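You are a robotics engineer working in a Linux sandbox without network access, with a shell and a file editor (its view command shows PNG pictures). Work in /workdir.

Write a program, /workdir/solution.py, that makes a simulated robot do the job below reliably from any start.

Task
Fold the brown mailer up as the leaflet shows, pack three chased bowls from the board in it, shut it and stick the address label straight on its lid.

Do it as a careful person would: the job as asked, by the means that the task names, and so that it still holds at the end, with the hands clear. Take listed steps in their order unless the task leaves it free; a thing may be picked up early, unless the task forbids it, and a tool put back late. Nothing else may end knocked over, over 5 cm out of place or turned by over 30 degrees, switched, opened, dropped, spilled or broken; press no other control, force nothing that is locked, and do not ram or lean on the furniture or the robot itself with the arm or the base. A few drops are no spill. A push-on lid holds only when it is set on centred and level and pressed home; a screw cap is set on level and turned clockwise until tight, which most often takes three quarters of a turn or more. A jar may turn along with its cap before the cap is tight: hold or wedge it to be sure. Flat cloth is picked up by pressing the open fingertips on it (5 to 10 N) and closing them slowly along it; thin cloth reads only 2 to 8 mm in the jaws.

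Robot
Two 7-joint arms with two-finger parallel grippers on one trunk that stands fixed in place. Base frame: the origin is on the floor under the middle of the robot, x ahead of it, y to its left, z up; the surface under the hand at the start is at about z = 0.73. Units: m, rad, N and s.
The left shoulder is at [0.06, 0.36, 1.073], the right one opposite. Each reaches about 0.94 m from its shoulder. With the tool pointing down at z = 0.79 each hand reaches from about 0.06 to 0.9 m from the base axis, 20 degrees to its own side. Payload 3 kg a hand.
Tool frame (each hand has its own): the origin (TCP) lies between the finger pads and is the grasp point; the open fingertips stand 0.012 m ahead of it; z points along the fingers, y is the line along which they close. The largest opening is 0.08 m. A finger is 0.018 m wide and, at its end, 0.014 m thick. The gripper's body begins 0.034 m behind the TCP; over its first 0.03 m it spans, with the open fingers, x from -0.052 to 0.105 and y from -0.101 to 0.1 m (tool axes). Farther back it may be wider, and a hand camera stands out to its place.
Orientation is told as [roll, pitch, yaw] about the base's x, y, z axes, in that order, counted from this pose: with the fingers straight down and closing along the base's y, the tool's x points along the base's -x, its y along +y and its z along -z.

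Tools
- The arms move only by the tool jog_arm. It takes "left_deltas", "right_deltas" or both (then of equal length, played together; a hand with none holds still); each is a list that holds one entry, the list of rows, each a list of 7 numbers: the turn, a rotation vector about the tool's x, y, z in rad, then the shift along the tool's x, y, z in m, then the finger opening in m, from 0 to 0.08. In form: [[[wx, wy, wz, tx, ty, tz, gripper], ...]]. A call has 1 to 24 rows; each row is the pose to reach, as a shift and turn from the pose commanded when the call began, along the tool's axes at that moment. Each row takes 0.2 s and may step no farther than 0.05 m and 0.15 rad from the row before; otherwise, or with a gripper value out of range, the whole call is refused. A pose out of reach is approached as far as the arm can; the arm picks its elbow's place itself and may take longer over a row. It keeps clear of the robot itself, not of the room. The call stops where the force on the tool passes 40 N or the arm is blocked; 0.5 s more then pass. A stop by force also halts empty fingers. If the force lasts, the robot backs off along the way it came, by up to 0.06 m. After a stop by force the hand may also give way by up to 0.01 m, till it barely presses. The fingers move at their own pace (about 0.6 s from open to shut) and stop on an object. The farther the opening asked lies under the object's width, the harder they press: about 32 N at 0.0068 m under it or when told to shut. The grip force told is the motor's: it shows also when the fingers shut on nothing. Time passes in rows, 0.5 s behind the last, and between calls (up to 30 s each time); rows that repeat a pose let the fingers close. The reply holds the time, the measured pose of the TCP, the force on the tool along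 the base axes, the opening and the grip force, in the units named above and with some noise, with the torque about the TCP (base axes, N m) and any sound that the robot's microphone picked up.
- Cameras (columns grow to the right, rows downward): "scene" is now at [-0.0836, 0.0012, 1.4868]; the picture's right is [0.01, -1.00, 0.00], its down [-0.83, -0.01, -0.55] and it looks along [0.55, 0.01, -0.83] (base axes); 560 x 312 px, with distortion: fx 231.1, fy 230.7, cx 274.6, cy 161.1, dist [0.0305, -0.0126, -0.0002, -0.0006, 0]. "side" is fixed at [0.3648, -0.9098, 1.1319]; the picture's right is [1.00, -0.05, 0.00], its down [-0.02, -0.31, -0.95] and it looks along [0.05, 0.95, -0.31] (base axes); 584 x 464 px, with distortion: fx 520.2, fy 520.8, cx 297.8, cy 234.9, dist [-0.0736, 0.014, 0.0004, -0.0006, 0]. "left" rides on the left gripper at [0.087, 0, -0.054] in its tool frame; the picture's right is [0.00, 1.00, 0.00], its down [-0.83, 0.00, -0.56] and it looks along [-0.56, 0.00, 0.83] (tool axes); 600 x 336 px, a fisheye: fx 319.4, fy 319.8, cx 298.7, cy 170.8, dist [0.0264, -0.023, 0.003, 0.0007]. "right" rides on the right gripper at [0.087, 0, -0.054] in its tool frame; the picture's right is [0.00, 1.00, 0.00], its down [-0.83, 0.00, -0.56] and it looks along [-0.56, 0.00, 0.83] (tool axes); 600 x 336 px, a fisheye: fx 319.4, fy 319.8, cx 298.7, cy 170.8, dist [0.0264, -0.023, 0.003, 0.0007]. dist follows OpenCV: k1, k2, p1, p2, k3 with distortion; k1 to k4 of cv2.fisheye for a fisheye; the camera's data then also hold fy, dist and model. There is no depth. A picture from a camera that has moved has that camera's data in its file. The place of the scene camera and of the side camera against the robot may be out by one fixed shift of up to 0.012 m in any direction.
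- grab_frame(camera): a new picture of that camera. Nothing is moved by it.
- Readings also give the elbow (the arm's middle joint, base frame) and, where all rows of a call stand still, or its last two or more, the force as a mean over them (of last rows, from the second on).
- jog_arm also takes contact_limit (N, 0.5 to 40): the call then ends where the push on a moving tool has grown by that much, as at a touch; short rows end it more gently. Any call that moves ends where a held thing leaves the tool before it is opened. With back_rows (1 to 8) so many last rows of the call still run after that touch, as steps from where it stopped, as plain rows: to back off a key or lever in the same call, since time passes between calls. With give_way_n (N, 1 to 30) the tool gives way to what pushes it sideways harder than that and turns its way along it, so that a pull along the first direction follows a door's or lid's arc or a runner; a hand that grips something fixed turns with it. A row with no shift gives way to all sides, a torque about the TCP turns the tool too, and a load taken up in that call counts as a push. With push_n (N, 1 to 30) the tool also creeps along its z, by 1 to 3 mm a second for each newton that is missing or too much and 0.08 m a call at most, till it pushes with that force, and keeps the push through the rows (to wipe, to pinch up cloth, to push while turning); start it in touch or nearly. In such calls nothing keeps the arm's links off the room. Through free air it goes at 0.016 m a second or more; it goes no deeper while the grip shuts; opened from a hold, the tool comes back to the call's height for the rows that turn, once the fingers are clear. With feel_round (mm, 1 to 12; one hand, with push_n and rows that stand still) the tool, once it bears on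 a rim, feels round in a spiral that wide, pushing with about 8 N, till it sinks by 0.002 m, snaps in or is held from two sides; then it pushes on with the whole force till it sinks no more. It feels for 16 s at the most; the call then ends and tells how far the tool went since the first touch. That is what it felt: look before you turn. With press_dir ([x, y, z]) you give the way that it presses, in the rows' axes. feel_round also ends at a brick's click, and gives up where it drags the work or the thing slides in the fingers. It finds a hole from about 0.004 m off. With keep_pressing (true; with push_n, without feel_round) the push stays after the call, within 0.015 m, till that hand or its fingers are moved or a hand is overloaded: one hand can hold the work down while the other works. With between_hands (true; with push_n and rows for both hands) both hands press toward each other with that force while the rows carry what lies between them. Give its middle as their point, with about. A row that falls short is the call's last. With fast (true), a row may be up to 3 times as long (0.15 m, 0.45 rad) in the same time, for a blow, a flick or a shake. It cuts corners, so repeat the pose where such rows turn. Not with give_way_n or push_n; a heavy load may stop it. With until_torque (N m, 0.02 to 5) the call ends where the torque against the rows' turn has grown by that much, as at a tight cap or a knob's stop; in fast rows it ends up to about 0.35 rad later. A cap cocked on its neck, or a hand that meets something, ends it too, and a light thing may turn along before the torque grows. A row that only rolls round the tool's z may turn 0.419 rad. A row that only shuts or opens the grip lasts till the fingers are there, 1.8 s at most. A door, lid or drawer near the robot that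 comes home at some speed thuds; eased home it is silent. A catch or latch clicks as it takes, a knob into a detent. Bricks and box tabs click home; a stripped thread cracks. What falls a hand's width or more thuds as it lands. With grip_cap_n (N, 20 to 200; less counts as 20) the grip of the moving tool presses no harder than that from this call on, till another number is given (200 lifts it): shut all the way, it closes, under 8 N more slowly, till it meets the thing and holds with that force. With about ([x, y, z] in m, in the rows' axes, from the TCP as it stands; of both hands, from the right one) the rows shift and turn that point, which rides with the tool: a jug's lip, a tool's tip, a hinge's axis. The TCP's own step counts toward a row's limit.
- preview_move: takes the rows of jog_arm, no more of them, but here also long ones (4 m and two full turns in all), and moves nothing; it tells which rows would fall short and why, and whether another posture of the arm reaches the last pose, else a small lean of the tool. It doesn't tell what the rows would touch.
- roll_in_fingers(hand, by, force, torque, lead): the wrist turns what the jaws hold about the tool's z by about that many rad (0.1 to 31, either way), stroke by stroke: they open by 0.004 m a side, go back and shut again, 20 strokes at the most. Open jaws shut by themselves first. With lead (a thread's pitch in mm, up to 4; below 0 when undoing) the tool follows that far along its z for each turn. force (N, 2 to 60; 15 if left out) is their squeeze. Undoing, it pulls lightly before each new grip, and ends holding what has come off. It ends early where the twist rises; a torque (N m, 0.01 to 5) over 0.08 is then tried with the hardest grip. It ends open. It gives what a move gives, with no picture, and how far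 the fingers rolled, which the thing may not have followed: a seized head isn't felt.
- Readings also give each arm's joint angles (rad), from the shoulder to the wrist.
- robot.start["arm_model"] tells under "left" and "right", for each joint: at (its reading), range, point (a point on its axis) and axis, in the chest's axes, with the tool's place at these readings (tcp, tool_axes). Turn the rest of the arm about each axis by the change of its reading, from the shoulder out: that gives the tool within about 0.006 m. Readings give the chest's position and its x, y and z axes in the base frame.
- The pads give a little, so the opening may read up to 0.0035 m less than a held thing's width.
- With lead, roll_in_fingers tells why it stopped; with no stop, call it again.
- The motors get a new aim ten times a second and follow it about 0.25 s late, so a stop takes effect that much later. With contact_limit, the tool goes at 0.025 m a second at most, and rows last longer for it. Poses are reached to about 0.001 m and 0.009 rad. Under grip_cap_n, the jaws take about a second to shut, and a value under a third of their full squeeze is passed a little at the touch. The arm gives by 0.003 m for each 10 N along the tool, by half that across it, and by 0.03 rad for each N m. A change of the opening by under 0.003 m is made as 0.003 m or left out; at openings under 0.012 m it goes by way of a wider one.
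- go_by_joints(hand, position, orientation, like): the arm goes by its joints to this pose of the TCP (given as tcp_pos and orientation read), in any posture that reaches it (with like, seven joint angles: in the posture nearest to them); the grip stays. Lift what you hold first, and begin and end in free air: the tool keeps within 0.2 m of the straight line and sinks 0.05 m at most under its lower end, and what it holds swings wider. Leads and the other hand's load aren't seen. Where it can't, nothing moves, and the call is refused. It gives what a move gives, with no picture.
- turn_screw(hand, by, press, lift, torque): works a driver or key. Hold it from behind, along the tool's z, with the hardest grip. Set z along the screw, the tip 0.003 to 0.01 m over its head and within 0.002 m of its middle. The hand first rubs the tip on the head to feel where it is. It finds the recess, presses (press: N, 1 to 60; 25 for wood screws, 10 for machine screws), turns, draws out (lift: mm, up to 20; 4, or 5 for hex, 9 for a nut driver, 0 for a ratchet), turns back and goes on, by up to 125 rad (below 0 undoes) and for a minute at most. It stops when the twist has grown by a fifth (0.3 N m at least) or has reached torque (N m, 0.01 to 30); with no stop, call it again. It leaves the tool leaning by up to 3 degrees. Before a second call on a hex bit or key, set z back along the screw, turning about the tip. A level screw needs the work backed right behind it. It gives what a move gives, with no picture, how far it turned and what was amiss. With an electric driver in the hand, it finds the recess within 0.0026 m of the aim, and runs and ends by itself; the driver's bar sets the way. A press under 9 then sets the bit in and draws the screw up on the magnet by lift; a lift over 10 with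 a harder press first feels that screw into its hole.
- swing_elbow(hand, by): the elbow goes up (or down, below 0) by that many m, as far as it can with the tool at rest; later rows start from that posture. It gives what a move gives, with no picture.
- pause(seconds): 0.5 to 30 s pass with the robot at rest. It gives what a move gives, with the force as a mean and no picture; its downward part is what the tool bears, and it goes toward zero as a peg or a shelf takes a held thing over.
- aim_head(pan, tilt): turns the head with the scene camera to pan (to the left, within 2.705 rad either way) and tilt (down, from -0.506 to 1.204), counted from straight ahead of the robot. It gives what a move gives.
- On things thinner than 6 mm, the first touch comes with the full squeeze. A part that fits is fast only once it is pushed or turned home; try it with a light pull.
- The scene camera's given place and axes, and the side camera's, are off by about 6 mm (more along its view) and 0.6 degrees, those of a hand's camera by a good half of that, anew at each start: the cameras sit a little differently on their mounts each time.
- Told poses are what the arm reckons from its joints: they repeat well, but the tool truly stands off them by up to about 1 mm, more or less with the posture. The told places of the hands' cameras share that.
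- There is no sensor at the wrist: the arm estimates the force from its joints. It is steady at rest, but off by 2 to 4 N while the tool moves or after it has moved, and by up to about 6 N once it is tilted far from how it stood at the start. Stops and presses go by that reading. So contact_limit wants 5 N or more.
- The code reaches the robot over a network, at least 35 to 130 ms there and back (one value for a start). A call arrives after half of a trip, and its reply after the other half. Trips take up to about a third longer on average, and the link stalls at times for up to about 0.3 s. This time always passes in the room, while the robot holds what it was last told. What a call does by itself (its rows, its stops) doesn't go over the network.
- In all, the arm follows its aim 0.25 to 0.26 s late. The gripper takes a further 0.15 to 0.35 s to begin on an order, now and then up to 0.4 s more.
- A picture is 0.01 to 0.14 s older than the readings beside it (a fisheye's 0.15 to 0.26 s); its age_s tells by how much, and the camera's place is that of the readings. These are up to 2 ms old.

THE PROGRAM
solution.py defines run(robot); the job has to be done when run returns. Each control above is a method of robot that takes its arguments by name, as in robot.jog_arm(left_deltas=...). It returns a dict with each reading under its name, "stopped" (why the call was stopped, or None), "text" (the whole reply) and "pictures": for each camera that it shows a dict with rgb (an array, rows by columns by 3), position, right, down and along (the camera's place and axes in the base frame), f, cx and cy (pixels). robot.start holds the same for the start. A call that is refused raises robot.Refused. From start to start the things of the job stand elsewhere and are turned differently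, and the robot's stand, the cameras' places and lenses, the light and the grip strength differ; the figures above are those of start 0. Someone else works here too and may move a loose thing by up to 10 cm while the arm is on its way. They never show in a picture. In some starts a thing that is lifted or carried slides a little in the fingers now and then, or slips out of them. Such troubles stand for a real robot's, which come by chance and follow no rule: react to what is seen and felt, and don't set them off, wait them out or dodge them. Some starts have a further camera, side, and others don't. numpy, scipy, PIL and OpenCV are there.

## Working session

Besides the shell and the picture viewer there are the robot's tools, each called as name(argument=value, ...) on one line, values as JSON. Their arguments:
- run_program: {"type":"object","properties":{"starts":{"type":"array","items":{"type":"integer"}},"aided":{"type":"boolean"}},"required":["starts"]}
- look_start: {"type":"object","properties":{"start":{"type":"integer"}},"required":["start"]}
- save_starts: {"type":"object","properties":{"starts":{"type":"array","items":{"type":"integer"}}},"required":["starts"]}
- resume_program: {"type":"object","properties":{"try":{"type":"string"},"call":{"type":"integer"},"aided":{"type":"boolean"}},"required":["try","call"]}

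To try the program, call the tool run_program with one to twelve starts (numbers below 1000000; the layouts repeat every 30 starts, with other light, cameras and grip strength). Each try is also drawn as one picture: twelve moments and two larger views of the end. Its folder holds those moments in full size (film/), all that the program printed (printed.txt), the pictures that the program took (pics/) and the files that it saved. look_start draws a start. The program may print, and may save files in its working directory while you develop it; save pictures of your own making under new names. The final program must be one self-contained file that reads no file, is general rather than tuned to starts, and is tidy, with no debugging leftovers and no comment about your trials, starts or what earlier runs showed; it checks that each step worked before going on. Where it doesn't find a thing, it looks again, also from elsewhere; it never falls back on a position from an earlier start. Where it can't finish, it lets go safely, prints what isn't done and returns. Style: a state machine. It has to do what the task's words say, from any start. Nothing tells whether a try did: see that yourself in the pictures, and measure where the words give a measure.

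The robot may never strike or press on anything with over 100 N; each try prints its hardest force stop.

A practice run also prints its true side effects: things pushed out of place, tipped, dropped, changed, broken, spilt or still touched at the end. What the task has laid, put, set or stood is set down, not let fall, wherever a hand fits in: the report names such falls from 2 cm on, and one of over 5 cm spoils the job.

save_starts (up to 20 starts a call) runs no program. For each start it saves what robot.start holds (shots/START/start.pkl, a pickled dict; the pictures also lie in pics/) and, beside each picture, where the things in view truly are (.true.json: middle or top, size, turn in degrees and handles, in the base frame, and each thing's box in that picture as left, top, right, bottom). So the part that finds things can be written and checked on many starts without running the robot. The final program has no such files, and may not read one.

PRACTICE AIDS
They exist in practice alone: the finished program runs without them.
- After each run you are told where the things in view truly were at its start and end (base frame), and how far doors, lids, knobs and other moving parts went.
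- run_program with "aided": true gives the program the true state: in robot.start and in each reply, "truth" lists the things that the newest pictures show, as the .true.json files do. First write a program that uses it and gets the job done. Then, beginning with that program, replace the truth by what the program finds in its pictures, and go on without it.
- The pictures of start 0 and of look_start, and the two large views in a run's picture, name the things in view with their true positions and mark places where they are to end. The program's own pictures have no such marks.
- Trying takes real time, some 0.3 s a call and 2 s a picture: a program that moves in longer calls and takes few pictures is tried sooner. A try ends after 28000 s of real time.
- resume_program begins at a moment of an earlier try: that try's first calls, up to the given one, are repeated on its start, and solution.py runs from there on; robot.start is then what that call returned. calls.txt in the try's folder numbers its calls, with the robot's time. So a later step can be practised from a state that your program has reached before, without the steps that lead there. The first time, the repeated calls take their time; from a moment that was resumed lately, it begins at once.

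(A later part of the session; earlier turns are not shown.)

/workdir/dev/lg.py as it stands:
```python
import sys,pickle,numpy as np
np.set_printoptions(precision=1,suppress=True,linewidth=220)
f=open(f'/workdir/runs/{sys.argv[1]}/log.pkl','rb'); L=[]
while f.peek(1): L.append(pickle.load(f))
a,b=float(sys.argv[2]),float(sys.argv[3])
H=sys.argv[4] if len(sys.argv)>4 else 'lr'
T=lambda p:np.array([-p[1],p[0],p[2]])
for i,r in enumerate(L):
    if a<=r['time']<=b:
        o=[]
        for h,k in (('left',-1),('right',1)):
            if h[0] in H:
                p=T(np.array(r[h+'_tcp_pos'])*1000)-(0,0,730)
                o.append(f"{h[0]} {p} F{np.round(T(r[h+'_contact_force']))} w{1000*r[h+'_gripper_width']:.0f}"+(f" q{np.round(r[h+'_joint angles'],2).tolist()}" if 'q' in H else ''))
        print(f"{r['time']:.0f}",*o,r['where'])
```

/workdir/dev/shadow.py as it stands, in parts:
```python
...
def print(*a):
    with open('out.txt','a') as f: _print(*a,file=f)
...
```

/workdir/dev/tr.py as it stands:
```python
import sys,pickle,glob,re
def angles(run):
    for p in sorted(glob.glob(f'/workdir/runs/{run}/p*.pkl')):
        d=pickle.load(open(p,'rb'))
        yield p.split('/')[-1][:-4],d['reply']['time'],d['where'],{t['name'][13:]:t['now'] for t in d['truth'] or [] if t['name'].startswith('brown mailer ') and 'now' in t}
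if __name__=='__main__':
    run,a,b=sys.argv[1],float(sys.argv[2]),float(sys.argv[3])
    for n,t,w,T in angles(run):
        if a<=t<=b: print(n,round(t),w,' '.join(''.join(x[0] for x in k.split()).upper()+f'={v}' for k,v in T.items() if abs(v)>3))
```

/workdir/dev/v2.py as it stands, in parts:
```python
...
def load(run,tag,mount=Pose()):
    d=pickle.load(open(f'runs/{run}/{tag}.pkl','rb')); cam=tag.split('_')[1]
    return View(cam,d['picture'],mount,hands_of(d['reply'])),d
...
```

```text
truly, at the end (base frame, m): brown mailer middle [0.514, 0.002, 0.731], turned -87.0 degrees; chased bowl middle [0.541, -0.046, 0.744], turned -66.0 degrees; brown mailer inside top [0.518, 0.002, 0.733], turned -87.0 degrees; chased bowl middle [0.538, 0.051, 0.744], turned -92.0 degrees; chased bowl middle [0.505, 0.003, 0.744], turned -79.0 degrees; address label middle [0.509, -0.022, 0.784], turned -87.0 degrees; brown mailer left wall top middle [0.509, 0.102, 0.785], turned to 89.3 degrees (shut 90.0, open 0.0); brown mailer right wall top middle [0.518, -0.098, 0.785], turned to 84.5 degrees (shut 90.0, open 0.0); brown mailer left front ear middle [0.476, 0.101, 0.757], turned to 89.5 degrees (shut 90.0, open 0.0); brown mailer right front ear middle [0.485, -0.1, 0.757], turned to 89.5 degrees (shut 90.0, open 0.0); brown mailer left lid wing middle [0.509, 0.094, 0.763], turned to 88.8 degrees (shut 90.0, open 0.0); brown mailer left outer wall middle [0.509, 0.105, 0.758], turned to 89.5 degrees (shut 90.0, open 0.0); brown mailer left inner wall middle [0.509, 0.098, 0.759], turned to 89.9 degrees (shut 90.0, open 0.0); brown mailer right lid wing middle [0.518, -0.09, 0.763], turned to 88.8 degrees (shut 90.0, open 0.0); brown mailer right outer wall middle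 [0.518, -0.101, 0.758], turned to 89.5 degrees (shut 90.0, open 0.0); brown mailer right inner wall middle [0.518, -0.094, 0.759], turned to 94.7 degrees (shut 90.0, open 0.0)
truly, parts that move: brown mailer right lid wing turns from 90 (shut) to 0 (open) degrees: 0 at the start, 0 to 152.9 on the way, 88.8 at the end; brown mailer lid turns from 90 (shut) to 0 (open) degrees: -0 at the start, -1.6 to 91.5 on the way, 91.5 at the end; brown mailer right back ear turns from 90 (shut) to 0 (open) degrees: 0 at the start, -29.6 to 136.8 on the way, 89.5 at the end; brown mailer back wall turns from 90 (shut) to 0 (open) degrees: -0 at the start, -0 to 148.6 on the way, 90.8 at the end; brown mailer tuck flap turns from 90 (shut) to 0 (open) degrees: -0 at the start, -0.8 to 128.9 on the way, 88 at the end; brown mailer right outer wall turns from 90 (shut) to 0 (open) degrees: -0 at the start, -0 to 90.5 on the way, 89.5 at the end; brown mailer right wall top turns from 90 (shut) to 0 (open) degrees: 0 at the start, 0 to 99.2 on the way, 84.5 at the end; brown mailer right inner wall turns from 90 (shut) to 0 (open) degrees: 0 at the start, 0 to 105.9 on the way, 94.7 at the end

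start 42: the program ran to its end; ended at 1036 s after 558 calls; force stops 1, the hardest at 40 N; side effects: none; picture: runs/104_start42/film.png
truly, at the start (base frame, m): brown mailer middle [0.571, 0.063, 0.731], turned -93.0 degrees; chased bowl middle [0.545, 0.366, 0.751], turned -65.0 degrees; brown mailer inside top [0.575, 0.063, 0.733], turned -93.0 degrees; chased bowl middle [0.717, 0.447, 0.751], turned -65.0 degrees; chased bowl middle [0.631, 0.407, 0.751], turned -65.0 degrees; address label middle [0.573, -0.291, 0.805], turned -74.0 degrees; brown mailer left front ear middle [0.493, 0.194, 0.731], turned to -0.0 degrees (shut 90.0, open 0.0); brown mailer right front ear middle [0.48, -0.058, 0.731], turned to -0.0 degrees (shut 90.0, open 0.0); brown mailer left inner wall middle [0.581, 0.252, 0.731], turned to 0.0 degrees (shut 90.0, open 0.0); brown mailer left wall top middle [0.579, 0.223, 0.731], turned to 0.0 degrees (shut 90.0, open 0.0); brown mailer front wall middle [0.486, 0.068, 0.731], turned to 0.0 degrees (shut 90.0, open 0.0); board middle [0.631, 0.407, 0.735], turned -65.0 degrees; brown mailer left outer wall middle [0.578, 0.193, 0.731], turned to -0.0 degrees (shut 90.0, open 0.0); brown mailer right outer wall middle [0.564, -0.066, 0.731], turned to -0.0 degrees (shut 90.0, open 0.0); brown mailer right wall top middle [0.562, -0.096, 0.731], turned to 0.0 degrees (shut 90.0, open 0.0); brown mailer right inner wall middle [0.561, -0.125, 0.731], turned to 0.0 degrees (shut 90.0, open 0.0)
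truly, at the end (base frame, m): brown mailer middle [0.512, 0.017, 0.731], turned -88.0 degrees; chased bowl middle [0.539, -0.025, 0.744], turned -52.0 degrees; brown mailer inside top [0.516, 0.017, 0.733], turned -88.0 degrees; chased bowl middle [0.537, 0.062, 0.744], turned -75.0 degrees; chased bowl middle [0.504, 0.019, 0.744], turned -63.0 degrees; address label middle [0.514, -0.006, 0.784], turned -87.0 degrees; brown mailer left wall top middle [0.508, 0.117, 0.785], turned to 86.2 degrees (shut 90.0, open 0.0); brown mailer right wall top middle [0.516, -0.083, 0.785], turned to 86.5 degrees (shut 90.0, open 0.0); brown mailer left front ear middle [0.475, 0.116, 0.757], turned to 89.5 degrees (shut 90.0, open 0.0); brown mailer right front ear middle [0.483, -0.084, 0.757], turned to 89.5 degrees (shut 90.0, open 0.0); brown mailer left lid wing middle [0.508, 0.109, 0.763], turned to 88.8 degrees (shut 90.0, open 0.0); brown mailer left outer wall middle [0.508, 0.12, 0.758], turned to 89.5 degrees (shut 90.0, open 0.0); brown mailer left inner wall middle [0.508, 0.113, 0.759], turned to 93.0 degrees (shut 90.0, open 0.0); brown mailer right lid wing middle [0.515, -0.075, 0.763], turned to 89.4 degrees (shut 90.0, open 0.0); brown mailer right outer wall middle [0.516, -0.087, 0.758], turned to 89.5 degrees (shut 90.0, open 0.0); brown mailer right inner wall middle [0.516, -0.079, 0.759], turned to 92.7 degrees (shut 90.0, open 0.0)
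truly, parts that move: brown mailer left front ear turns from 90 (shut) to 0 (open) degrees: -0 at the start, -59.4 to 143.6 on the way, 89.5 at the end; brown mailer right front ear turns from 90 (shut) to 0 (open) degrees: -0 at the start, -59.4 to 146.6 on the way, 89.5 at the end; brown mailer left inner wall turns from 90 (shut) to 0 (open) degrees: 0 at the start, 0 to 109.9 on the way, 93 at the end; brown mailer left wall top turns from 90 (shut) to 0 (open) degrees: 0 at the start, -0.1 to 99 on the way, 86.2 at the end; brown mailer front wall turns from 90 (shut) to 0 (open) degrees: 0 at the start, -0.2 to 156.7 on the way, 89.4 at the end; brown mailer left outer wall turns from 90 (shut) to 0 (open) degrees: -0 at the start, -0 to 90.5 on the way, 89.5 at the end; brown mailer right outer wall turns from 90 (shut) to 0 (open) degrees: -0 at the start, -0 to 90.5 on the way, 89.5 at the end; brown mailer right wall top turns from 90 (shut) to 0 (open) degrees: 0 at the start, 0 to 99.4 on the way, 86.5 at the end

start 43: the program ran to its end; ended at 964 s after 533 calls; force stops 0; side effects: none; picture: runs/104_start43/film.png
truly, at the start (base frame, m): brown mailer middle [0.59, 0.002, 0.731], turned -67.0 degrees; chased bowl middle [0.69, 0.332, 0.751], turned -82.0 degrees; brown mailer inside top [0.593, 0.004, 0.733], turned -67.0 degrees; chased bowl middle [0.596, 0.319, 0.751], turned -82.0 degrees; chased bowl middle [0.502, 0.306, 0.751], turned -82.0 degrees; address label middle [0.537, -0.373, 0.805], turned -97.0 degrees; brown mailer left inner wall middle [0.515, 0.176, 0.731], turned to 0.0 degrees (shut 90.0, open 0.0); brown mailer left wall top middle [0.527, 0.149, 0.731], turned to 0.0 degrees (shut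 90.0, open 0.0); brown mailer left outer wall middle [0.538, 0.122, 0.731], turned to -0.0 degrees (shut 90.0, open 0.0); board middle [0.596, 0.319, 0.735], turned -82.0 degrees; brown mailer left front ear middle [0.463, 0.085, 0.731], turned to -0.0 degrees (shut 90.0, open 0.0); brown mailer right front ear middle [0.562, -0.147, 0.731], turned to -0.0 degrees (shut 90.0, open 0.0); brown mailer left back ear middle [0.617, 0.151, 0.731], turned to 0.0 degrees (shut 90.0, open 0.0); brown mailer front wall middle [0.511, -0.031, 0.731], turned to 0.0 degrees (shut 90.0, open 0.0); brown mailer right outer wall middle [0.641, -0.117, 0.731], turned to -0.0 degrees (shut 90.0, open 0.0); brown mailer right wall top middle [0.652, -0.145, 0.731], turned to 0.0 degrees (shut 90.0, open 0.0)
truly, at the end (base frame, m): brown mailer middle [0.513, -0.001, 0.731], turned -89.0 degrees; chased bowl middle [0.539, -0.051, 0.744], turned -67.0 degrees; brown mailer inside top [0.517, -0.001, 0.733], turned -89.0 degrees; chased bowl middle [0.541, 0.048, 0.744], turned -92.0 degrees; chased bowl middle [0.503, 0.002, 0.744], turned -82.0 degrees; address label middle [0.512, -0.025, 0.784], turned -90.0 degrees; brown mailer left wall top middle [0.512, 0.1, 0.785], turned to 86.3 degrees (shut 90.0, open 0.0); brown mailer right wall top middle [0.514, -0.101, 0.785], turned to 89.7 degrees (shut 90.0, open 0.0); brown mailer left front ear middle [0.479, 0.099, 0.757], turned to 89.5 degrees (shut 90.0, open 0.0); brown mailer right front ear middle [0.481, -0.101, 0.757], turned to 89.5 degrees (shut 90.0, open 0.0); brown mailer left lid wing middle [0.512, 0.092, 0.763], turned to 88.8 degrees (shut 90.0, open 0.0); brown mailer left outer wall middle [0.512, 0.103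, 0.758], turned to 89.5 degrees (shut 90.0, open 0.0); brown mailer right lid wing middle [0.514, -0.093, 0.763], turned to 89.2 degrees (shut 90.0, open 0.0); brown mailer left inner wall middle [0.512, 0.096, 0.759], turned to 92.9 degrees (shut 90.0, open 0.0); brown mailer right outer wall middle [0.514, -0.104, 0.758], turned to 89.5 degrees (shut 90.0, open 0.0); brown mailer right inner wall middle [0.514, -0.097, 0.759], turned to 89.6 degrees (shut 90.0, open 0.0)
truly, parts that move: brown mailer left inner wall turns from 90 (shut) to 0 (open) degrees: 0 at the start, 0 to 109.8 on the way, 92.9 at the end; brown mailer left wall top turns from 90 (shut) to 0 (open) degrees: 0 at the start, -0.1 to 99.2 on the way, 86.3 at the end; brown mailer left outer wall turns from 90 (shut) to 0 (open) degrees: -0 at the start, -0 to 90.5 on the way, 89.5 at the end; brown mailer left front ear turns from 90 (shut) to 0 (open) degrees: -0 at the start, -39.3 to 144.6 on the way, 89.5 at the end; brown mailer right front ear turns from 90 (shut) to 0 (open) degrees: -0 at the start, -39.3 to 144.9 on the way, 89.5 at the end; brown mailer left back ear turns from 90 (shut) to 0 (open) degrees: 0 at the start, -31.8 to 136.1 on the way, 89.5 at the end; brown mailer front wall turns from 90 (shut) to 0 (open) degrees: 0 at the start, -0.3 to 151 on the way, 89.4 at the end; brown mailer right outer wall turns from 90 (shut) to 0 (open) degrees: -0 at the start, -0 to 90.5 on the way, 89.5 at the end

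start 44: the program ran to its end; ended at 975 s after 536 calls; force stops 0; side effects: none; picture: runs/104_start44/film.png
truly, at the start (base frame, m): brown mailer middle [0.484, 0.115, 0.731], turned -95.0 degrees; chased bowl middle [0.509, 0.415, 0.751], turned -83.0 degrees; brown mailer inside top [0.488, 0.115, 0.733], turned -95.0 degrees; chased bowl middle [0.603, 0.427, 0.751], turned -83.0 degrees; chased bowl middle [0.415, 0.404, 0.751], turned -83.0 degrees; address label middle [0.33, -0.315, 0.805], turned -116.0 degrees; board middle [0.509, 0.415, 0.735], turned -83.0 degrees; brown mailer left inner wall middle [0.501, 0.304, 0.731], turned to 0.0 degrees (shut 90.0, open 0.0); brown mailer right inner wall middle [0.466, -0.073, 0.731], turned to 0.0 degrees (shut 90.0, open 0.0); brown mailer right wall top middle [0.469, -0.044, 0.731], turned to 0.0 degrees (shut 90.0, open 0.0); brown mailer right outer wall middle [0.471, -0.014, 0.731], turned to -0.0 degrees (shut 90.0, open 0.0); brown mailer left wall top middle [0.498, 0.275, 0.731], turned to 0.0 degrees (shut 90.0, open 0.0); brown mailer right back ear middle [0.556, -0.018, 0.731], turned to 0.0 degrees (shut 90.0, open 0.0); brown mailer left front ear middle [0.411, 0.249, 0.731], turned to -0.0 degrees (shut 90.0, open 0.0); brown mailer left outer wall middle [0.496, 0.245, 0.731], turned to -0.0 degrees (shut 90.0, open 0.0); brown mailer right front ear middle [0.388, -0.002, 0.731], turned to -0.0 degrees (shut 90.0, open 0.0)
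truly, at the end (base frame, m): brown mailer middle [0.514, -0.003, 0.731], turned -88.0 degrees; chased bowl middle [0.54, -0.052, 0.744], turned -64.0 degrees; brown mailer inside top [0.518, -0.003, 0.733], turned -88.0 degrees; chased bowl middle [0.537, 0.045, 0.744], turned -94.0 degrees; chased bowl middle [0.509, -0.003, 0.744], turned -81.0 degrees; address label middle [0.516, -0.026, 0.784], turned -89.0 degrees; brown mailer left wall top middle [0.51, 0.097, 0.785], turned to 85.2 degrees (shut 90.0, open 0.0); brown mailer right wall top middle [0.517, -0.104, 0.785], turned to 88.7 degrees (shut 90.0, open 0.0); brown mailer left front ear middle [0.477, 0.096, 0.757], turned to 89.5 degrees (shut 90.0, open 0.0); brown mailer right front ear middle [0.483, -0.104, 0.757], turned to 89.5 degrees (shut 90.0, open 0.0); brown mailer left lid wing middle [0.511, 0.089, 0.763], turned to 88.8 degrees (shut 90.0, open 0.0); brown mailer left outer wall middle [0.51, 0.1, 0.758], turned to 89.5 degrees (shut 90.0, open 0.0); brown mailer left inner wall middle [0.511, 0.093, 0.759], turned to 94.0 degrees (shut 90.0, open 0.0); brown mailer right lid wing middle [0.516, -0.096, 0.763], turned to 88.8 degrees (shut 90.0, open 0.0); brown mailer right outer wall middle [0.517, -0.107, 0.758], turned to 89.5 degrees (shut 90.0, open 0.0); brown mailer right inner wall middle [0.517, -0.1, 0.759], turned to 90.6 degrees (shut 90.0, open 0.0)
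truly, parts that move: brown mailer left inner wall turns from 90 (shut) to 0 (open) degrees: 0 at the start, 0 to 109.8 on the way, 94 at the end; brown mailer right inner wall turns from 90 (shut) to 0 (open) degrees: 0 at the start, 0 to 106.1 on the way, 90.6 at the end; brown mailer right wall top turns from 90 (shut) to 0 (open) degrees: 0 at the start, 0 to 99.2 on the way, 88.7 at the end; brown mailer right outer wall turns from 90 (shut) to 0 (open) degrees: -0 at the start, -0 to 90.5 on the way, 89.5 at the end; brown mailer left wall top turns from 90 (shut) to 0 (open) degrees: 0 at the start, -0.1 to 99.2 on the way, 85.2 at the end; brown mailer right back ear turns from 90 (shut) to 0 (open) degrees: 0 at the start, -34.4 to 137.8 on the way, 89.5 at the end; brown mailer left front ear turns from 90 (shut) to 0 (open) degrees: -0 at the start, -53.4 to 143.9 on the way, 89.5 at the end; brown mailer left outer wall turns from 90 (shut) to 0 (open) degrees: -0 at the start, -0 to 90.5 on the way, 89.5 at the end

start 46: the program ran to its end; ended at 984 s after 541 calls; force stops 0; side effects: none; picture: runs/104_start46/film.png
truly, at the start (base frame, m): brown mailer middle [0.549, 0.056, 0.731], turned -89.0 degrees; chased bowl middle [0.645, 0.397, 0.751], turned -71.0 degrees; brown mailer inside top [0.553, 0.056, 0.733], turned -89.0 degrees; chased bowl middle [0.555, 0.366, 0.751], turned -71.0 degrees; chased bowl middle [0.735, 0.428, 0.751], turned -71.0 degrees; address label middle [0.514, -0.275, 0.805], turned -115.0 degrees; brown mailer right back ear middle [0.635, -0.069, 0.731], turned to 0.0 degrees (shut 90.0, open 0.0); brown mailer right lid wing middle [0.721, -0.053, 0.731], turned to 0.0 degrees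 (shut 90.0, open 0.0); brown mailer back wall middle [0.634, 0.057, 0.731], turned to -0.0 degrees (shut 90.0, open 0.0); brown mailer right outer wall middle [0.55, -0.074, 0.731], turned to -0.0 degrees (shut 90.0, open 0.0); brown mailer right wall top middle [0.551, -0.104, 0.731], turned to 0.0 degrees (shut 90.0, open 0.0); brown mailer lid middle [0.718, 0.058, 0.731], turned to -0.0 degrees (shut 90.0, open 0.0); brown mailer right inner wall middle [0.551, -0.133, 0.731], turned to 0.0 degrees (shut 90.0, open 0.0); brown mailer tuck flap middle [0.799, 0.059, 0.731], turned to -0.0 degrees (shut 90.0, open 0.0); brown mailer right front ear middle [0.466, -0.071, 0.731], turned to -0.0 degrees (shut 90.0, open 0.0); brown mailer front wall middle [0.464, 0.055, 0.731], turned to 0.0 degrees (shut 90.0, open 0.0)
truly, at the end (base frame, m): brown mailer middle [0.515, 0.029, 0.731], turned -87.0 degrees; chased bowl middle [0.541, -0.015, 0.744], turned -58.0 degrees; brown mailer inside top [0.519, 0.03, 0.733], turned -87.0 degrees; chased bowl middle [0.537, 0.084, 0.744], turned -81.0 degrees; chased bowl middle [0.506, 0.033, 0.744], turned -69.0 degrees; address label middle [0.51, 0.005, 0.784], turned -87.0 degrees; brown mailer left wall top middle [0.51, 0.129, 0.785], turned to 88.9 degrees (shut 90.0, open 0.0); brown mailer right wall top middle [0.52, -0.071, 0.785], turned to 86.0 degrees (shut 90.0, open 0.0); brown mailer left front ear middle [0.476, 0.128, 0.757], turned to 89.5 degrees (shut 90.0, open 0.0); brown mailer right front ear middle [0.486, -0.072, 0.757], turned to 89.5 degrees (shut 90.0, open 0.0); brown mailer left lid wing middle [0.51, 0.122, 0.763], turned to 88.8 degrees (shut 90.0, open 0.0); brown mailer left outer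 wall middle [0.509, 0.133, 0.758], turned to 89.5 degrees (shut 90.0, open 0.0); brown mailer left inner wall middle [0.51, 0.126, 0.759], turned to 90.3 degrees (shut 90.0, open 0.0); brown mailer right lid wing middle [0.519, -0.063, 0.763], turned to 89.1 degrees (shut 90.0, open 0.0); brown mailer right outer wall middle [0.52, -0.074, 0.758], turned to 89.5 degrees (shut 90.0, open 0.0); brown mailer right inner wall middle [0.519, -0.067, 0.759], turned to 93.2 degrees (shut 90.0, open 0.0)
truly, parts that move: brown mailer right back ear turns from 90 (shut) to 0 (open) degrees: 0 at the start, -28.1 to 135.2 on the way, 89.5 at the end; brown mailer right lid wing turns from 90 (shut) to 0 (open) degrees: 0 at the start, 0 to 153.8 on the way, 89.1 at the end; brown mailer back wall turns from 90 (shut) to 0 (open) degrees: -0 at the start, -0 to 148.2 on the way, 90.8 at the end; brown mailer right outer wall turns from 90 (shut) to 0 (open) degrees: -0 at the start, -0 to 90.5 on the way, 89.5 at the end; brown mailer right wall top turns from 90 (shut) to 0 (open) degrees: 0 at the start, 0 to 99.3 on the way, 86 at the end; brown mailer lid turns from 90 (shut) to 0 (open) degrees: -0 at the start, -1.7 to 91.5 on the way, 91.5 at the end; brown mailer right inner wall turns from 90 (shut) to 0 (open) degrees: 0 at the start, 0 to 108.8 on the way, 93.2 at the end; brown mailer tuck flap turns from 90 (shut) to 0 (open) degrees: -0 at the start, -0.5 to 128.4 on the way, 88 at the end

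start 48: the program ran to its end; ended at 512 s after 284 calls; force stops 0; side effects: none; picture: runs/104_start48/film.png
truly, at the start (base frame, m): brown mailer middle [0.543, 0.018, 0.731], turned -59.0 degrees; chased bowl middle [0.648, 0.337, 0.751], turned -106.0 degrees; brown mailer inside top [0.547, 0.02, 0.733], turned -59.0 degrees; chased bowl middle [0.557, 0.362, 0.751], turned -106.0 degrees; chased bowl middle [0.465, 0.388, 0.751], turned -106.0 degrees; address label middle [0.526, -0.389, 0.805], turned -81.0 degrees; brown mailer front wall middle [0.47, -0.026, 0.731], turned to 0.0 degrees (shut 90.0, open 0.0); brown mailer right front ear middle [0.536, -0.134, 0.731], turned to -0.0 degrees (shut 90.0, open 0.0); brown mailer right outer wall middle [0.61, -0.094, 0.731], turned to -0.0 degrees (shut 90.0, open 0.0); brown mailer left front ear middle [0.406, 0.082, 0.731], turned to -0.0 degrees (shut 90.0, open 0.0); brown mailer right wall top middle [0.626, -0.12, 0.731], turned to 0.0 degrees (shut 90.0, open 0.0); brown mailer back wall middle [0.617, 0.062, 0.731], turned to -0.0 degrees (shut 90.0, open 0.0); brown mailer right inner wall middle [0.641, -0.145, 0.731], turned to 0.0 degrees (shut 90.0, open 0.0); brown mailer left outer wall middle [0.476, 0.129, 0.731], turned to -0.0 degrees (shut 90.0, open 0.0); brown mailer right back ear middle [0.68, -0.047, 0.731], turned to 0.0 degrees (shut 90.0, open 0.0); brown mailer left wall top middle [0.461, 0.155, 0.731], turned to 0.0 degrees (shut 90.0, open 0.0)
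truly, at the end (base frame, m): brown mailer middle [0.494, 0.0, 0.731], turned -89.0 degrees; chased bowl middle [0.648, 0.337, 0.751], turned -106.0 degrees; brown mailer inside top [0.498, 0.0, 0.733], turned -89.0 degrees; chased bowl middle [0.557, 0.362, 0.751], turned -106.0 degrees; chased bowl middle [0.465, 0.388, 0.751], turned -106.0 degrees; address label middle [0.526, -0.389, 0.805], turned -81.0 degrees; brown mailer left lid wing middle [0.548, 0.112, 0.844], turned to 0.1 degrees (shut 90.0, open 0.0); brown mailer right lid wing middle [0.553, -0.11, 0.844], turned to 1.0 degrees (shut 90.0, open 0.0); brown mailer right front ear middle [0.424, -0.124, 0.756], turned to -29.3 degrees (shut 90.0, open 0.0); brown mailer left wall top middle [0.492, 0.1, 0.785], turned to 87.2 degrees (shut 90.0, open 0.0); brown mailer tuck flap middle [0.548, 0.001, 0.922], turned to 1.5 degrees (shut 90.0, open 0.0); brown mailer left front ear middle [0.458, 0.099, 0.758], turned to 89.5 degrees (shut 90.0, open 0.0); brown mailer left outer wall middle [0.491, 0.103, 0.758], turned to 89.5 degrees (shut 90.0, open 0.0); brown mailer left inner wall middle [0.492, 0.096, 0.759], turned to 92.0 degrees (shut 90.0, open 0.0); brown mailer lid middle [0.551, 0.001, 0.842], turned to 0.8 degrees (shut 90.0, open 0.0); brown mailer left back ear middle [0.524, 0.1, 0.756], turned to 89.5 degrees (shut 90.0, open 0.0)
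truly, parts that move: brown mailer front wall turns from 90 (shut) to 0 (open) degrees: 0 at the start, -0.2 to 156.1 on the way, 88.3 at the end; brown mailer right front ear turns from 90 (shut) to 0 (open) degrees: -0 at the start, -57.7 to -0 on the way, -29.3 at the end; brown mailer right outer wall turns from 90 (shut) to 0 (open) degrees: -0 at the start, -0 to 0.7 on the way, 0.7 at the end; brown mailer left front ear turns from 90 (shut) to 0 (open) degrees: -0 at the start, -57.7 to 145.2 on the way, 89.5 at the end; brown mailer right wall top turns from 90 (shut) to 0 (open) degrees: 0 at the start, 0 to 0 on the way, 0 at the end; brown mailer back wall turns from 90 (shut) to 0 (open) degrees: -0 at the start, -0 to 149.2 on the way, 90.7 at the end; brown mailer right inner wall turns from 90 (shut) to 0 (open) degrees: 0 at the start, 0 to 0 on the way, -0 at the end; brown mailer left outer wall turns from 90 (shut) to 0 (open) degrees: -0 at the start, -0 to 90.5 on the way, 89.5 at the end

start 49: the program ran to its end; ended at 964 s after 536 calls; force stops 1, the hardest at 40 N; side effects: none; picture: runs/104_start49/film.png
truly, at the start (base frame, m): brown mailer middle [0.546, 0.001, 0.731], turned -90.0 degrees; chased bowl middle [0.619, 0.35, 0.751], turned -71.0 degrees; brown mailer inside top [0.55, 0.001, 0.733], turned -90.0 degrees; chased bowl middle [0.529, 0.318, 0.751], turned -71.0 degrees; chased bowl middle [0.709, 0.381, 0.751], turned -71.0 degrees; address label middle [0.528, -0.323, 0.805], turned -92.0 degrees; brown mailer right front ear middle [0.462, -0.125, 0.731], turned to -0.0 degrees (shut 90.0, open 0.0); brown mailer front wall middle [0.461, 0.001, 0.731], turned to 0.0 degrees (shut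 90.0, open 0.0); brown mailer right outer wall middle [0.546, -0.129, 0.731], turned to -0.0 degrees (shut 90.0, open 0.0); brown mailer left inner wall middle [0.546, 0.19, 0.731], turned to 0.0 degrees (shut 90.0, open 0.0); brown mailer right wall top middle [0.546, -0.159, 0.731], turned to 0.0 degrees (shut 90.0, open 0.0); brown mailer left front ear middle [0.462, 0.127, 0.731], turned to -0.0 degrees (shut 90.0, open 0.0); brown mailer right inner wall middle [0.546, -0.188, 0.731], turned to 0.0 degrees (shut 90.0, open 0.0); brown mailer left wall top middle [0.546, 0.161, 0.731], turned to 0.0 degrees (shut 90.0, open 0.0); board middle [0.619, 0.35, 0.735], turned -71.0 degrees; brown mailer right back ear middle [0.631, -0.125, 0.731], turned to 0.0 degrees (shut 90.0, open 0.0)
truly, at the end (base frame, m): brown mailer middle [0.509, 0.002, 0.731], turned -88.0 degrees; chased bowl middle [0.536, -0.042, 0.744], turned -58.0 degrees; brown mailer inside top [0.513, 0.002, 0.733], turned -88.0 degrees; chased bowl middle [0.534, 0.053, 0.744], turned -84.0 degrees; chased bowl middle [0.501, 0.004, 0.744], turned -70.0 degrees; address label middle [0.504, -0.023, 0.784], turned -88.0 degrees; brown mailer left wall top middle [0.506, 0.102, 0.785], turned to 85.9 degrees (shut 90.0, open 0.0); brown mailer right wall top middle [0.512, -0.098, 0.785], turned to 85.8 degrees (shut 90.0, open 0.0); brown mailer left front ear middle [0.472, 0.101, 0.757], turned to 89.5 degrees (shut 90.0, open 0.0); brown mailer right front ear middle [0.479, -0.099, 0.757], turned to 89.5 degrees (shut 90.0, open 0.0); brown mailer left lid wing middle [0.506, 0.094, 0.763], turned to 88.8 degrees (shut 90.0, open 0.0); brown mailer left outer wall middle [0.506, 0.105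, 0.758], turned to 89.5 degrees (shut 90.0, open 0.0); brown mailer left inner wall middle [0.506, 0.098, 0.759], turned to 93.3 degrees (shut 90.0, open 0.0); brown mailer right lid wing middle [0.512, -0.091, 0.763], turned to 88.8 degrees (shut 90.0, open 0.0); brown mailer right outer wall middle [0.512, -0.102, 0.758], turned to 89.5 degrees (shut 90.0, open 0.0); brown mailer right inner wall middle [0.512, -0.095, 0.759], turned to 93.4 degrees (shut 90.0, open 0.0)
truly, parts that move: brown mailer right front ear turns from 90 (shut) to 0 (open) degrees: -0 at the start, -53 to 144.1 on the way, 89.5 at the end; brown mailer front wall turns from 90 (shut) to 0 (open) degrees: 0 at the start, 0 to 154.7 on the way, 89.4 at the end; brown mailer right outer wall turns from 90 (shut) to 0 (open) degrees: -0 at the start, -0 to 90.5 on the way, 89.5 at the end; brown mailer left inner wall turns from 90 (shut) to 0 (open) degrees: 0 at the start, 0 to 109.6 on the way, 93.3 at the end; brown mailer right wall top turns from 90 (shut) to 0 (open) degrees: 0 at the start, 0 to 99.2 on the way, 85.8 at the end; brown mailer left front ear turns from 90 (shut) to 0 (open) degrees: -0 at the start, -53 to 143.7 on the way, 89.5 at the end; brown mailer right inner wall turns from 90 (shut) to 0 (open) degrees: 0 at the start, 0 to 106.3 on the way, 93.4 at the end; brown mailer left wall top turns from 90 (shut) to 0 (open) degrees: 0 at the start, -0.1 to 99.2 on the way, 85.9 at the end
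```

```bash
cd /workdir; for s in 31 36 48; do echo "=== $s"; dev/o 104_start$s 190 | tail -32; done
```

```text
=== 31
   <19 t217> M=-2,503,2 d=-0,1,1 e=-1,-0,1 q1.2 B=46
crease the back wall, attempt 1
   <21 t258> M=-2,500,1 d=-0,-3,-1 e=-1,-1,-0 q1.2 F=90 B=87
fold the left ears in, attempt 1
   <22 t273> M=-1,500,1 d=-1,-0,1 e=-1,-0,1 q1.1 RBE=0(-14)
   <23 t314> M=-1,500,1 d=-0,0,0 e=-1,-0,1 q1.2 F=89(88) B=82(81) LFE=82(82) LBE=75 RBE=0(-14)
raise the left side, attempt 1
   <24 t344> M=1,500,1 d=2,-0,-0 e=-0,-0,1 q1.1 F=89(89) B=77(77) LO=44 RBE=0(-10)
roll the left side in, attempt 1
   <25 t350> M=1,500,1 d=-0,0,0 e=1,-0,1 q1.1 B=77(77) RBE=0(-10)
   <26 t362> M=1,498,2 d=1,-1,1 e=-1,-1,1 q1.1 LBE=75(86) LO=40 RBE=0(-10)
   !! stopped in row 4 (left hand): the held thing left the tool; the commanded pose is now the measured one t=412 press_tabs_home:15<fold_side:11
   !! stopped in row 8 (left hand): the held thing left the tool; the commanded pose is now the measured one t=425 press_tabs_home:12<fold_side:11
   !! stopped in row 7 (left hand): the held thing left the tool; the commanded pose is now the measured one t=442 press_tabs_home:12<fold_side:11
   <28 t467> M=0,499,2 d=-1,1,0 e=-1,-1,1 q1.2 F=88 B=90 LO=89(90) LT=84(70) LI=84(109)
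roll the left side in, attempt 2
   <29 t479> M=2,499,3 d=1,-0,1 e=-0,-1,1 q1.1 LO=89 LT=84(70) LI=84(108) RBE=0(-10)
   !! stopped in row 2 (left hand): the held thing left the tool; the commanded pose is now the measured one t=497 roll_side:29<fold_side:10
   !! stopped in row 1 (left hand): the held thing left the tool; the commanded pose is now the measured one t=504 press_tabs_home:11<fold_side:11
   !! stopped in row 4 (left hand): the held thing left the tool; the commanded pose is now the measured one t=526 press_tabs_home:15<fold_side:11
   !! stopped in row 7 (left hand): the held thing left the tool; the commanded pose is now the measured one t=539 press_tabs_home:12<fold_side:11
   !! stopped in row 7 (left hand): the held thing left the tool; the commanded pose is now the measured one t=556 press_tabs_home:12<fold_side:11
   !! stopped in row 4 (left hand): the held thing left the tool; the commanded pose is now the measured one t=563 press_tabs_home:15<fold_side:11
   <31 t578> M=2,498,2 d=-0,-2,-1 e=-0,-0,0 q1.1 F=86 B=88 LFE=90(84) LO=49(51) LT=59(52) LI=59(65)
roll the left side in, attempt 3
   <32 t590> M=3,497,3 d=1,-1,1 e=-0,1,0 q1.1 LO=49 LT=59(52) LI=59(65) RBE=0(-10)
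   !! stopped in row 1 (left hand): the held thing left the tool; the commanded pose is now the measured one t=623 press_tabs_home:11<fold_side:11
   !! stopped in row 1 (left hand): the held thing left the tool; the commanded pose is now the measured one t=632 press_tabs_home:13<fold_side:11
   !! stopped in row 1 (left hand): the held thing left the tool; the commanded pose is now the measured one t=648 press_tabs_home:13<fold_side:11
   !! stopped in row 7 (left hand): the held thing left the tool; the commanded pose is now the measured one t=664 press_tabs_home:12<fold_side:11
   <34 t683> M=3,494,2 d=-0,-3,-1 e=-1,0,0 q1.2 F=86 B=87 LFE=90(84) LO=50(51) LT=59(51) LI=59(66)
Not done: roll the left side in; fold the right ears in; raise the right side; roll the right side in; pack the bowls; fold the tuck flap; fold the left wing; fold the right wing; bend the l
=== 36
find the things, attempt 1
   stock M=[ 14.2 537.7] y11 edge None mailer e-1,-0,1 [2.1 1.3 4. ] [ 0.3 -1.3 -6.1]
Trouble: the table's edge is not to be seen
find the things, attempt 2
   stock M=[ 14.3 537.7] y11 edge None mailer e-1,-0,1 [3.  1.5 3.9] [ 0.6 -1.2 -5.9]
Trouble: the table's edge is not to be seen
find the things, attempt 3
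   stock M=[ 14.2 538. ] y11 edge None mailer e-1,0,1 [2.9 1.3 4.1] [ 0.1 -1.1 -5.9]
Trouble: the table's edge is not to be seen
Not done: find the things; lift the front wall; crease the front wall; start the back crease; lift the back wall; crease the back wall; fold the left ears in; raise the left side; roll the l
=== 48
find the things, attempt 1
   stock M=[-16.6 543.5] y31 edge 364 mailer e1,-0,-0 board e1,0,0  label e1,-1,-0 [2.8 1.6 3. ] [ 0.4  0.8 -0.7]
   <9 t36> M=-16,544,31 d=0,0,0 e=2,-0,-0 q1.5
lift the front wall, attempt 1
   <11 t59> M=-1,451,-0 d=-1,-1,-0 e=1,-0,-0 q1.4
   <12 t101> M=14,453,-0 d=15,2,0 e=1,1,-0 q1.3 F=89(89) LFE=-1(0) RFE=0(0)
crease the front wall, attempt 1
   <13 t107> M=-0,499,-0 d=-0,-1,-0 e=1,-0,-0 q1.3
   <15 t143> M=1,501,-0 d=2,2,-0 e=1,0,-0 q1.4 F=93(93) LFE=-30(-30) RFE=-31(-30)
start the back crease, attempt 1
   <17 t188> M=-0,500,-0 d=-0,-0,-0 e=1,-0,-0 q1.4 F=90(89) B=22
lift the back wall, attempt 1
   <19 t228> M=-2,504,2 d=-2,5,3 e=1,0,-1 q1.3 B=49
crease the back wall, attempt 1
   <21 t270> M=-2,502,2 d=0,-3,-1 e=1,1,-0 q1.2 F=90 B=88
fold the left ears in, attempt 1
   <22 t285> M=-0,501,0 d=-0,1,0 e=2,1,0 q1.1 RBE=0(-13)
   <23 t327> M=-2,501,0 d=-1,1,0 e=0,0,0 q1.2 F=89(89) B=79(79) LFE=78(83) LBE=79 RBE=0(-13)
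raise the left side, attempt 1
   <24 t356> M=-1,500,0 d=0,-1,0 e=1,0,0 q1.1 F=89(88) B=78(78) LFE=78(84) LO=45 RBE=0(-9)
roll the left side in, attempt 1
   <25 t362> M=-2,500,1 d=-1,0,0 e=1,0,1 q1.1 B=78(78) RBE=0(-9)
   <26 t374> M=-2,500,1 d=1,-1,0 e=0,1,-0 q1.1 LBE=79(86) LO=42 RBE=0(-9)
   !! heard: click, click t=406 press_tabs_home:12<fold_side:11
   <28 t424> M=-1,500,1 d=1,1,0 e=0,-1,0 q1.2 F=90 B=91 LO=89(90) LT=68(89) LI=68(90)
roll the left side in, attempt 2
   <29 t435> M=-1,500,1 d=-0,-1,-0 e=0,1,-0 q1.1 LO=89 LT=68(89) LI=68(90) RBE=0(-9)
   <31 t467> M=-0,497,1 d=0,-2,0 e=1,0,0 q1.2 F=90 B=91 LO=89(90) LT=68(88) LI=68(92)
roll the left side in, attempt 3
   <32 t479> M=-0,496,1 d=0,-1,-0 e=1,-0,0 q1.1 LO=89 LT=68(88) LI=68(92) RBE=0(-9)
   <34 t512> M=1,494,1 d=1,-2,0 e=1,-0,0 q1.2 F=90 B=90 LO=89(90) LT=68(87) LI=68(92)
Not done: roll the left side in; fold the right ears in; raise the right side; roll the right side in; pack the bowls; fold the tuck flap; fold the left wing; fold the right wing; bend the l
```

```bash
cd /workdir; for s in 33 34 40 41 42 43 44 46 49; do echo "=== $s"; dev/o 104_start$s 170 | grep -E "attempt [23]|Trouble|!!|Not done|gap" | grep -v "heard: click" | cut -c1-150; done
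```

```text
=== 33
   !! stopped in row 2 (left hand): the held thing left the tool; the commanded pose is now the measured one t=388 roll_side:29<fold_side:10
   !! stopped in row 4 (left hand): the held thing left the tool; the commanded pose is now the measured one t=422 press_tabs_home:15<fold_side:11
   !! stopped in row 4 (right hand): OVER t=943 press_label:8<stick_label:14
=== 34
   !! stopped in row 13 (right hand): OVER t=210 lift_back:8
Trouble: stopped in row 13 (right hand): the force on the tool passed its limit at 40 N 
lift the back wall, attempt 2
   !! stopped in row 2 (left hand): the held thing left the tool; the commanded pose is now the measured one t=442 roll_side:29<fold_side:10
   !! stopped in row 1 (left hand): the held thing left the tool; the commanded pose is now the measured one t=443 roll_side:29<fold_side:10
   !! stopped in row 2 (right hand): the held thing left the tool; the commanded pose is now the measured one t=583 roll_side:29<fold_side:10
   !! stopped in row 2 (right hand): the held thing left the tool; the commanded pose is now the measured one t=612 press_tabs_home:12<fold_side:11
   !! stopped in row 9 (right hand): the held thing left the tool; the commanded pose is now the measured one t=934 shut:20
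=== 40
   !! stopped in row 1 (left hand): the held thing left the tool; the commanded pose is now the measured one t=413 press_tabs_home:11<fold_side:11
   !! stopped in row 3 (left hand): the held thing left the tool; the commanded pose is now the measured one t=432 press_tabs_home:12<fold_side:11
   !! stopped in row 3 (right hand): the held thing left the tool; the commanded pose is now the measured one t=590 press_tabs_home:12<fold_side:11
=== 41
=== 42
   !! stopped in row 2 (left hand): the held thing left the tool; the commanded pose is now the measured one t=399 roll_side:29<fold_side:10
   !! stopped in row 6 (right hand): OVER t=457 fold_ear:10<fold_ears:3
Trouble: stopped in row 6 (right hand): the force on the tool passed its limit at 40 N 
fold the right ears in, attempt 2
   !! stopped in row 2 (right hand): the held thing left the tool; the commanded pose is now the measured one t=606 press_tabs_home:12<fold_side:11
=== 43
   !! stopped in row 2 (left hand): the held thing left the tool; the commanded pose is now the measured one t=415 press_tabs_home:12<fold_side:11
=== 44
   !! stopped in row 3 (left hand): the held thing left the tool; the commanded pose is now the measured one t=420 press_tabs_home:12<fold_side:11
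=== 46
Trouble: the table's edge is not to be seen
find the things, attempt 2
   !! stopped in row 2 (right hand): the held thing left the tool; the commanded pose is now the measured one t=551 roll_side:29<fold_side:10
=== 49
   !! stopped in row 3 (left hand): the held thing left the tool; the commanded pose is now the measured one t=411 press_tabs_home:12<fold_side:11
   !! stopped in row 3 (left hand): OVER t=660 pack_bowl:17<pack:6
```

```bash
cd /workdir; python3 dev/lg.py 104_start31 392 466 l; python3 dev/tr.py 104_start31 340 700
```

```text
393 l [-98.3 490.8  25.2] F[4. 1. 1.] w10 press_tabs_home:11<fold_side:11
394 l [-98.3 490.7  23.9] F[ 2. -1. 10.] w10 press_tabs_home:12<fold_side:11
395 l [-98.3 491.   23.8] F[-1. -5. 24.] w10 press_tabs_home:13<fold_side:11
397 l [-98.3 491.   23.8] F[-1. -5. 24.] w10 press_tabs_home:14<fold_side:11
398 l [-98.3 490.6  24.1] F[ 5.  2. -0.] w10 press_tabs_home:15<fold_side:11
400 l [-98.2 490.7  24. ] F[2. 1. 0.] w15 press_tabs_home:9<fold_side:11
400 l [-98.6 490.7  24.8] F[ 4.  2. -2.] w16 press_tabs_home:10<fold_side:11
401 l [-99.2 490.4  24.9] F[ 3.  1. -1.] w10 press_tabs_home:11<fold_side:11
406 l [-99.2 491.7  23.7] F[-0.  2.  8.] w13 press_tabs_home:12<fold_side:11
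408 l [-98.7 491.2  23.7] F[-1.  1.  7.] w10 press_tabs_home:12<fold_side:11
409 l [-98.7 491.3  23.5] F[-2. -2. 20.] w10 press_tabs_home:13<fold_side:11
410 l [-98.7 491.3  23.5] F[-2. -3. 20.] w10 press_tabs_home:14<fold_side:11
412 l [-99.  490.   24.2] F[ 1.  2. -2.] w10 press_tabs_home:15<fold_side:11
413 l [-98.9 489.9  24.1] F[ 0.  1. -2.] w10 press_tabs_home:15<fold_side:11
414 l [-98.8 490.1  24.2] F[ 1.  2. -4.] w10 press_tabs_home:15<fold_side:11
415 l [-98.7 491.2  24.4] F[ 0.  1. -2.] w15 press_tabs_home:9<fold_side:11
416 l [-98.7 490.9  25.7] F[ 0.  1. -2.] w15 press_tabs_home:10<fold_side:11
417 l [-98.5 490.8  25.7] F[ 1.  1. -2.] w10 press_tabs_home:11<fold_side:11
422 l [-98.9 491.2  23.7] F[-4.  1.  8.] w13 press_tabs_home:12<fold_side:11
425 l [-98.3 491.   23.8] F[-0.  1. -2.] w10 press_tabs_home:12<fold_side:11
426 l [-98.4 491.1  23.7] F[ 0.  1. -1.] w10 press_tabs_home:12<fold_side:11
427 l [-98.7 491.5  23.5] F[-3. -2.  7.] w10 press_tabs_home:12<fold_side:11
428 l [-98.5 491.6  23.4] F[-5. -5. 20.] w10 press_tabs_home:13<fold_side:11
430 l [-98.5 491.6  23.3] F[-5. -5. 20.] w10 press_tabs_home:14<fold_side:11
431 l [-98.2 490.4  24.1] F[ 1.  1. -3.] w10 press_tabs_home:15<fold_side:11
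432 l [-99.4 491.4  24.3] F[ 0.  0. -1.] w15 press_tabs_home:9<fold_side:11
433 l [-99.3 491.1  25.2] F[-0.  0. -2.] w15 press_tabs_home:10<fold_side:11
434 l [-98.7 490.7  25.4] F[-1. -0. -2.] w9 press_tabs_home:11<fold_side:11
440 l [-98.7 492.1  23.8] F[-0.  1.  9.] w13 press_tabs_home:12<fold_side:11
442 l [-98.2 491.7  23.8] F[ 1.  1. -0.] w10 press_tabs_home:12<fold_side:11
443 l [-98.3 491.8  23.8] F[ 2.  2. -2.] w10 press_tabs_home:12<fold_side:11
444 l [-98.2 492.3  23.8] F[-0. -0.  7.] w10 press_tabs_home:12<fold_side:11
446 l [-98.2 492.2  23.5] F[-2. -2. 19.] w11 press_tabs_home:13<fold_side:11
447 l [-98.2 492.2  23.4] F[-1. -2. 19.] w11 press_tabs_home:14<fold_side:11
449 l [-98.1 490.4  24.7] F[ 3.  2. -3.] w10 press_tabs_home:15<fold_side:11
450 l [-98.7 491.4  24.3] F[ 0.  1. -2.] w70 press_tabs_home:18<fold_side:11
452 l [-98.4 490.9 111.6] F[ 1.  0. -2.] w70 press_tabs_home:21<fold_side:11
453 l [-98.3 491.2 111.5] F[ 1.  0. -1.] w70 let_go:1<fold_side:16
454 l [-98.3 491.2 111.5] F[ 1.  0. -1.] w70 let_go:2<fold_side:16
456 l [-98.3 491.4 111.4] F[ 0.  0. -1.] w70 let_go:4<fold_side:16
457 l [-98.3 491.2 111.5] F[ 0.  1. -1.] w70 fold_side:17<succeeds:2
460 l [-98.4 491.3 111.5] F[ 0.  1. -1.] w70 rest:2<look:3
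461 l [-98.4 491.2 111.5] F[ 1.  1. -1.] w70 rest:2<look:3
462 l [-98.5 491.1 111.5] F[ 0.  1. -1.] w70 rest:2<look:3
464 l [-98.5 491.1 111.6] F[ 0.  2. -1.] w70 rest:2<look:3
466 l [-159.   388.5  246.9] F[ 1.  2. -0.] w70 rest:2<look:3
p24_left 344 look:4<succeeds:2 RFE=-25.5 FW=88.8 RBE=-10.3 BW=77.4 LFE=84.9
p25_left 350 fold_side:6<succeeds:2 RFE=-25.5 FW=88.3 RBE=-10.3 BW=77.4
p26_left 362 look:4<fold_side:8 L=3.3 BW=90.3 RBE=-10.3 FW=88.3 LBE=86.1
p27_right 467 look:4<succeeds:2 RFE=-25.4 LWT=69.6 LFE=89.5 LIW=108.8 LOW=89.8 LBE=89.6
p28_left 467 look:4<succeeds:2 RFE=-25.4 LWT=69.6 LFE=89.5 LIW=108.8 LOW=89.8 LBE=89.6
p29_left 479 look:4<fold_side:8 BW=91.6 RBE=-10.5 LWT=69.7 FW=86.4 LIW=107.8 LBE=89.6
p30_right 578 look:4<succeeds:2 LIW=65.4 RFE=-25.3 LWT=51.7 LFE=83.9 LOW=51.2 LBE=84.7
p31_left 578 look:4<succeeds:2 LIW=65.4 RFE=-25.3 LWT=51.7 LFE=83.9 LOW=51.2 LBE=84.7
p32_left 590 look:4<fold_side:8 BW=91.4 RBE=-10.5 FW=86.4 LIW=65.4 LBE=87.9 LWT=51.7
p33_right 683 look:4<succeeds:2 LIW=65.6 RFE=-25.2 LWT=51.4 LFE=83.5 LOW=51.1 LBE=84.7
p34_left 683 look:4<succeeds:2 LIW=65.6 RFE=-25.2 LWT=51.4 LFE=83.5 LOW=51.1 LBE=84.7
```

```bash
cd /workdir; for s in 33 34 40 41 42 43 44 46 48 49; do python3 - $s <<'E'
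import sys,pickle,re
f=open(f'runs/104_start{sys.argv[1]}/log.pkl','rb'); L=[]
while f.peek(1): L.append(pickle.load(f))
o=[];cyc=0;prev=''
for r in L:
    w=r['where']
    if w.startswith('press_tabs_home:9<'): cyc+=1
    if w.startswith('roll_side') and not prev.startswith('roll_side'): cyc=0
    if 'click' in r['text'] and 'heard' in r['text']: o.append(f"cyc{cyc}@{w.split('<')[0][-2:]}")
    prev=w
g=max(r['right_finger_force'] for r in L)
print(sys.argv[1],o,'grip',g)
E
done; python3 - <<'E'
import pickle
f=open(f'/workdir/runs/104_start31/log.pkl','rb'); L=[]
while f.peek(1): L.append(pickle.load(f))
print(max(r['right_finger_force'] for r in L))
print([(round(r['time']),r['left_finger_force'],round(r['left_gripper_width']*1000,1)) for r in L if 392<r['time']<460])
E
```

```text
33 ['cyc2@12', 'cyc1@12'] grip 39.7
34 ['cyc0@31', 'cyc2@12'] grip 39.9
40 ['cyc2@12', 'cyc2@12'] grip 44.9
41 ['cyc1@12', 'cyc1@12'] grip 28.6
42 ['cyc1@12', 'cyc2@12'] grip 38.7
43 ['cyc2@12', 'cyc1@12'] grip 30.6
44 ['cyc2@12', 'cyc1@11'] grip 32.0
46 ['cyc1@12', 'cyc1@12'] grip 22.7
48 ['cyc1@12'] grip 43.9
49 ['cyc2@12', 'cyc1@12'] grip 29.7
32.9
[(393, 4.1, 10.2), (394, 4.3, 10.4), (395, 4.1, 10.4), (397, 4.0, 10.4), (398, 3.9, 10.4), (400, 0.9, 15.4), (400, 2.5, 16.0), (401, 1.1, 9.8), (406, 12.2, 13.2), (408, 2.5, 10.4), (409, 3.2, 10.4), (410, 3.4, 10.4), (412, 1.2, 9.9), (413, 1.5, 9.9), (414, 1.9, 9.9), (415, 0.1, 14.8), (416, 0.1, 14.8), (417, 1.9, 10.4), (422, 11.3, 13.2), (425, 1.1, 10.4), (426, 2.0, 10.4), (427, 1.1, 10.2), (428, 1.7, 10.4), (430, 1.5, 10.4), (431, 1.5, 10.4), (432, 0.0, 15.4), (433, 0.0, 15.4), (434, 13.6, 9.2), (440, 14.6, 13.2), (442, 2.1, 10.4), (443, 1.8, 10.4), (444, 2.9, 10.4), (446, 3.0, 10.6), (447, 3.3, 10.6), (449, 1.7, 10.1), (450, 0.1, 70.1), (452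, 0.1, 70.1), (453, 0.0, 70.1), (454, 0.1, 70.1), (456, 0.1, 70.1), (457, 0.1, 70.1), (460, 0.1, 70.1)]
```

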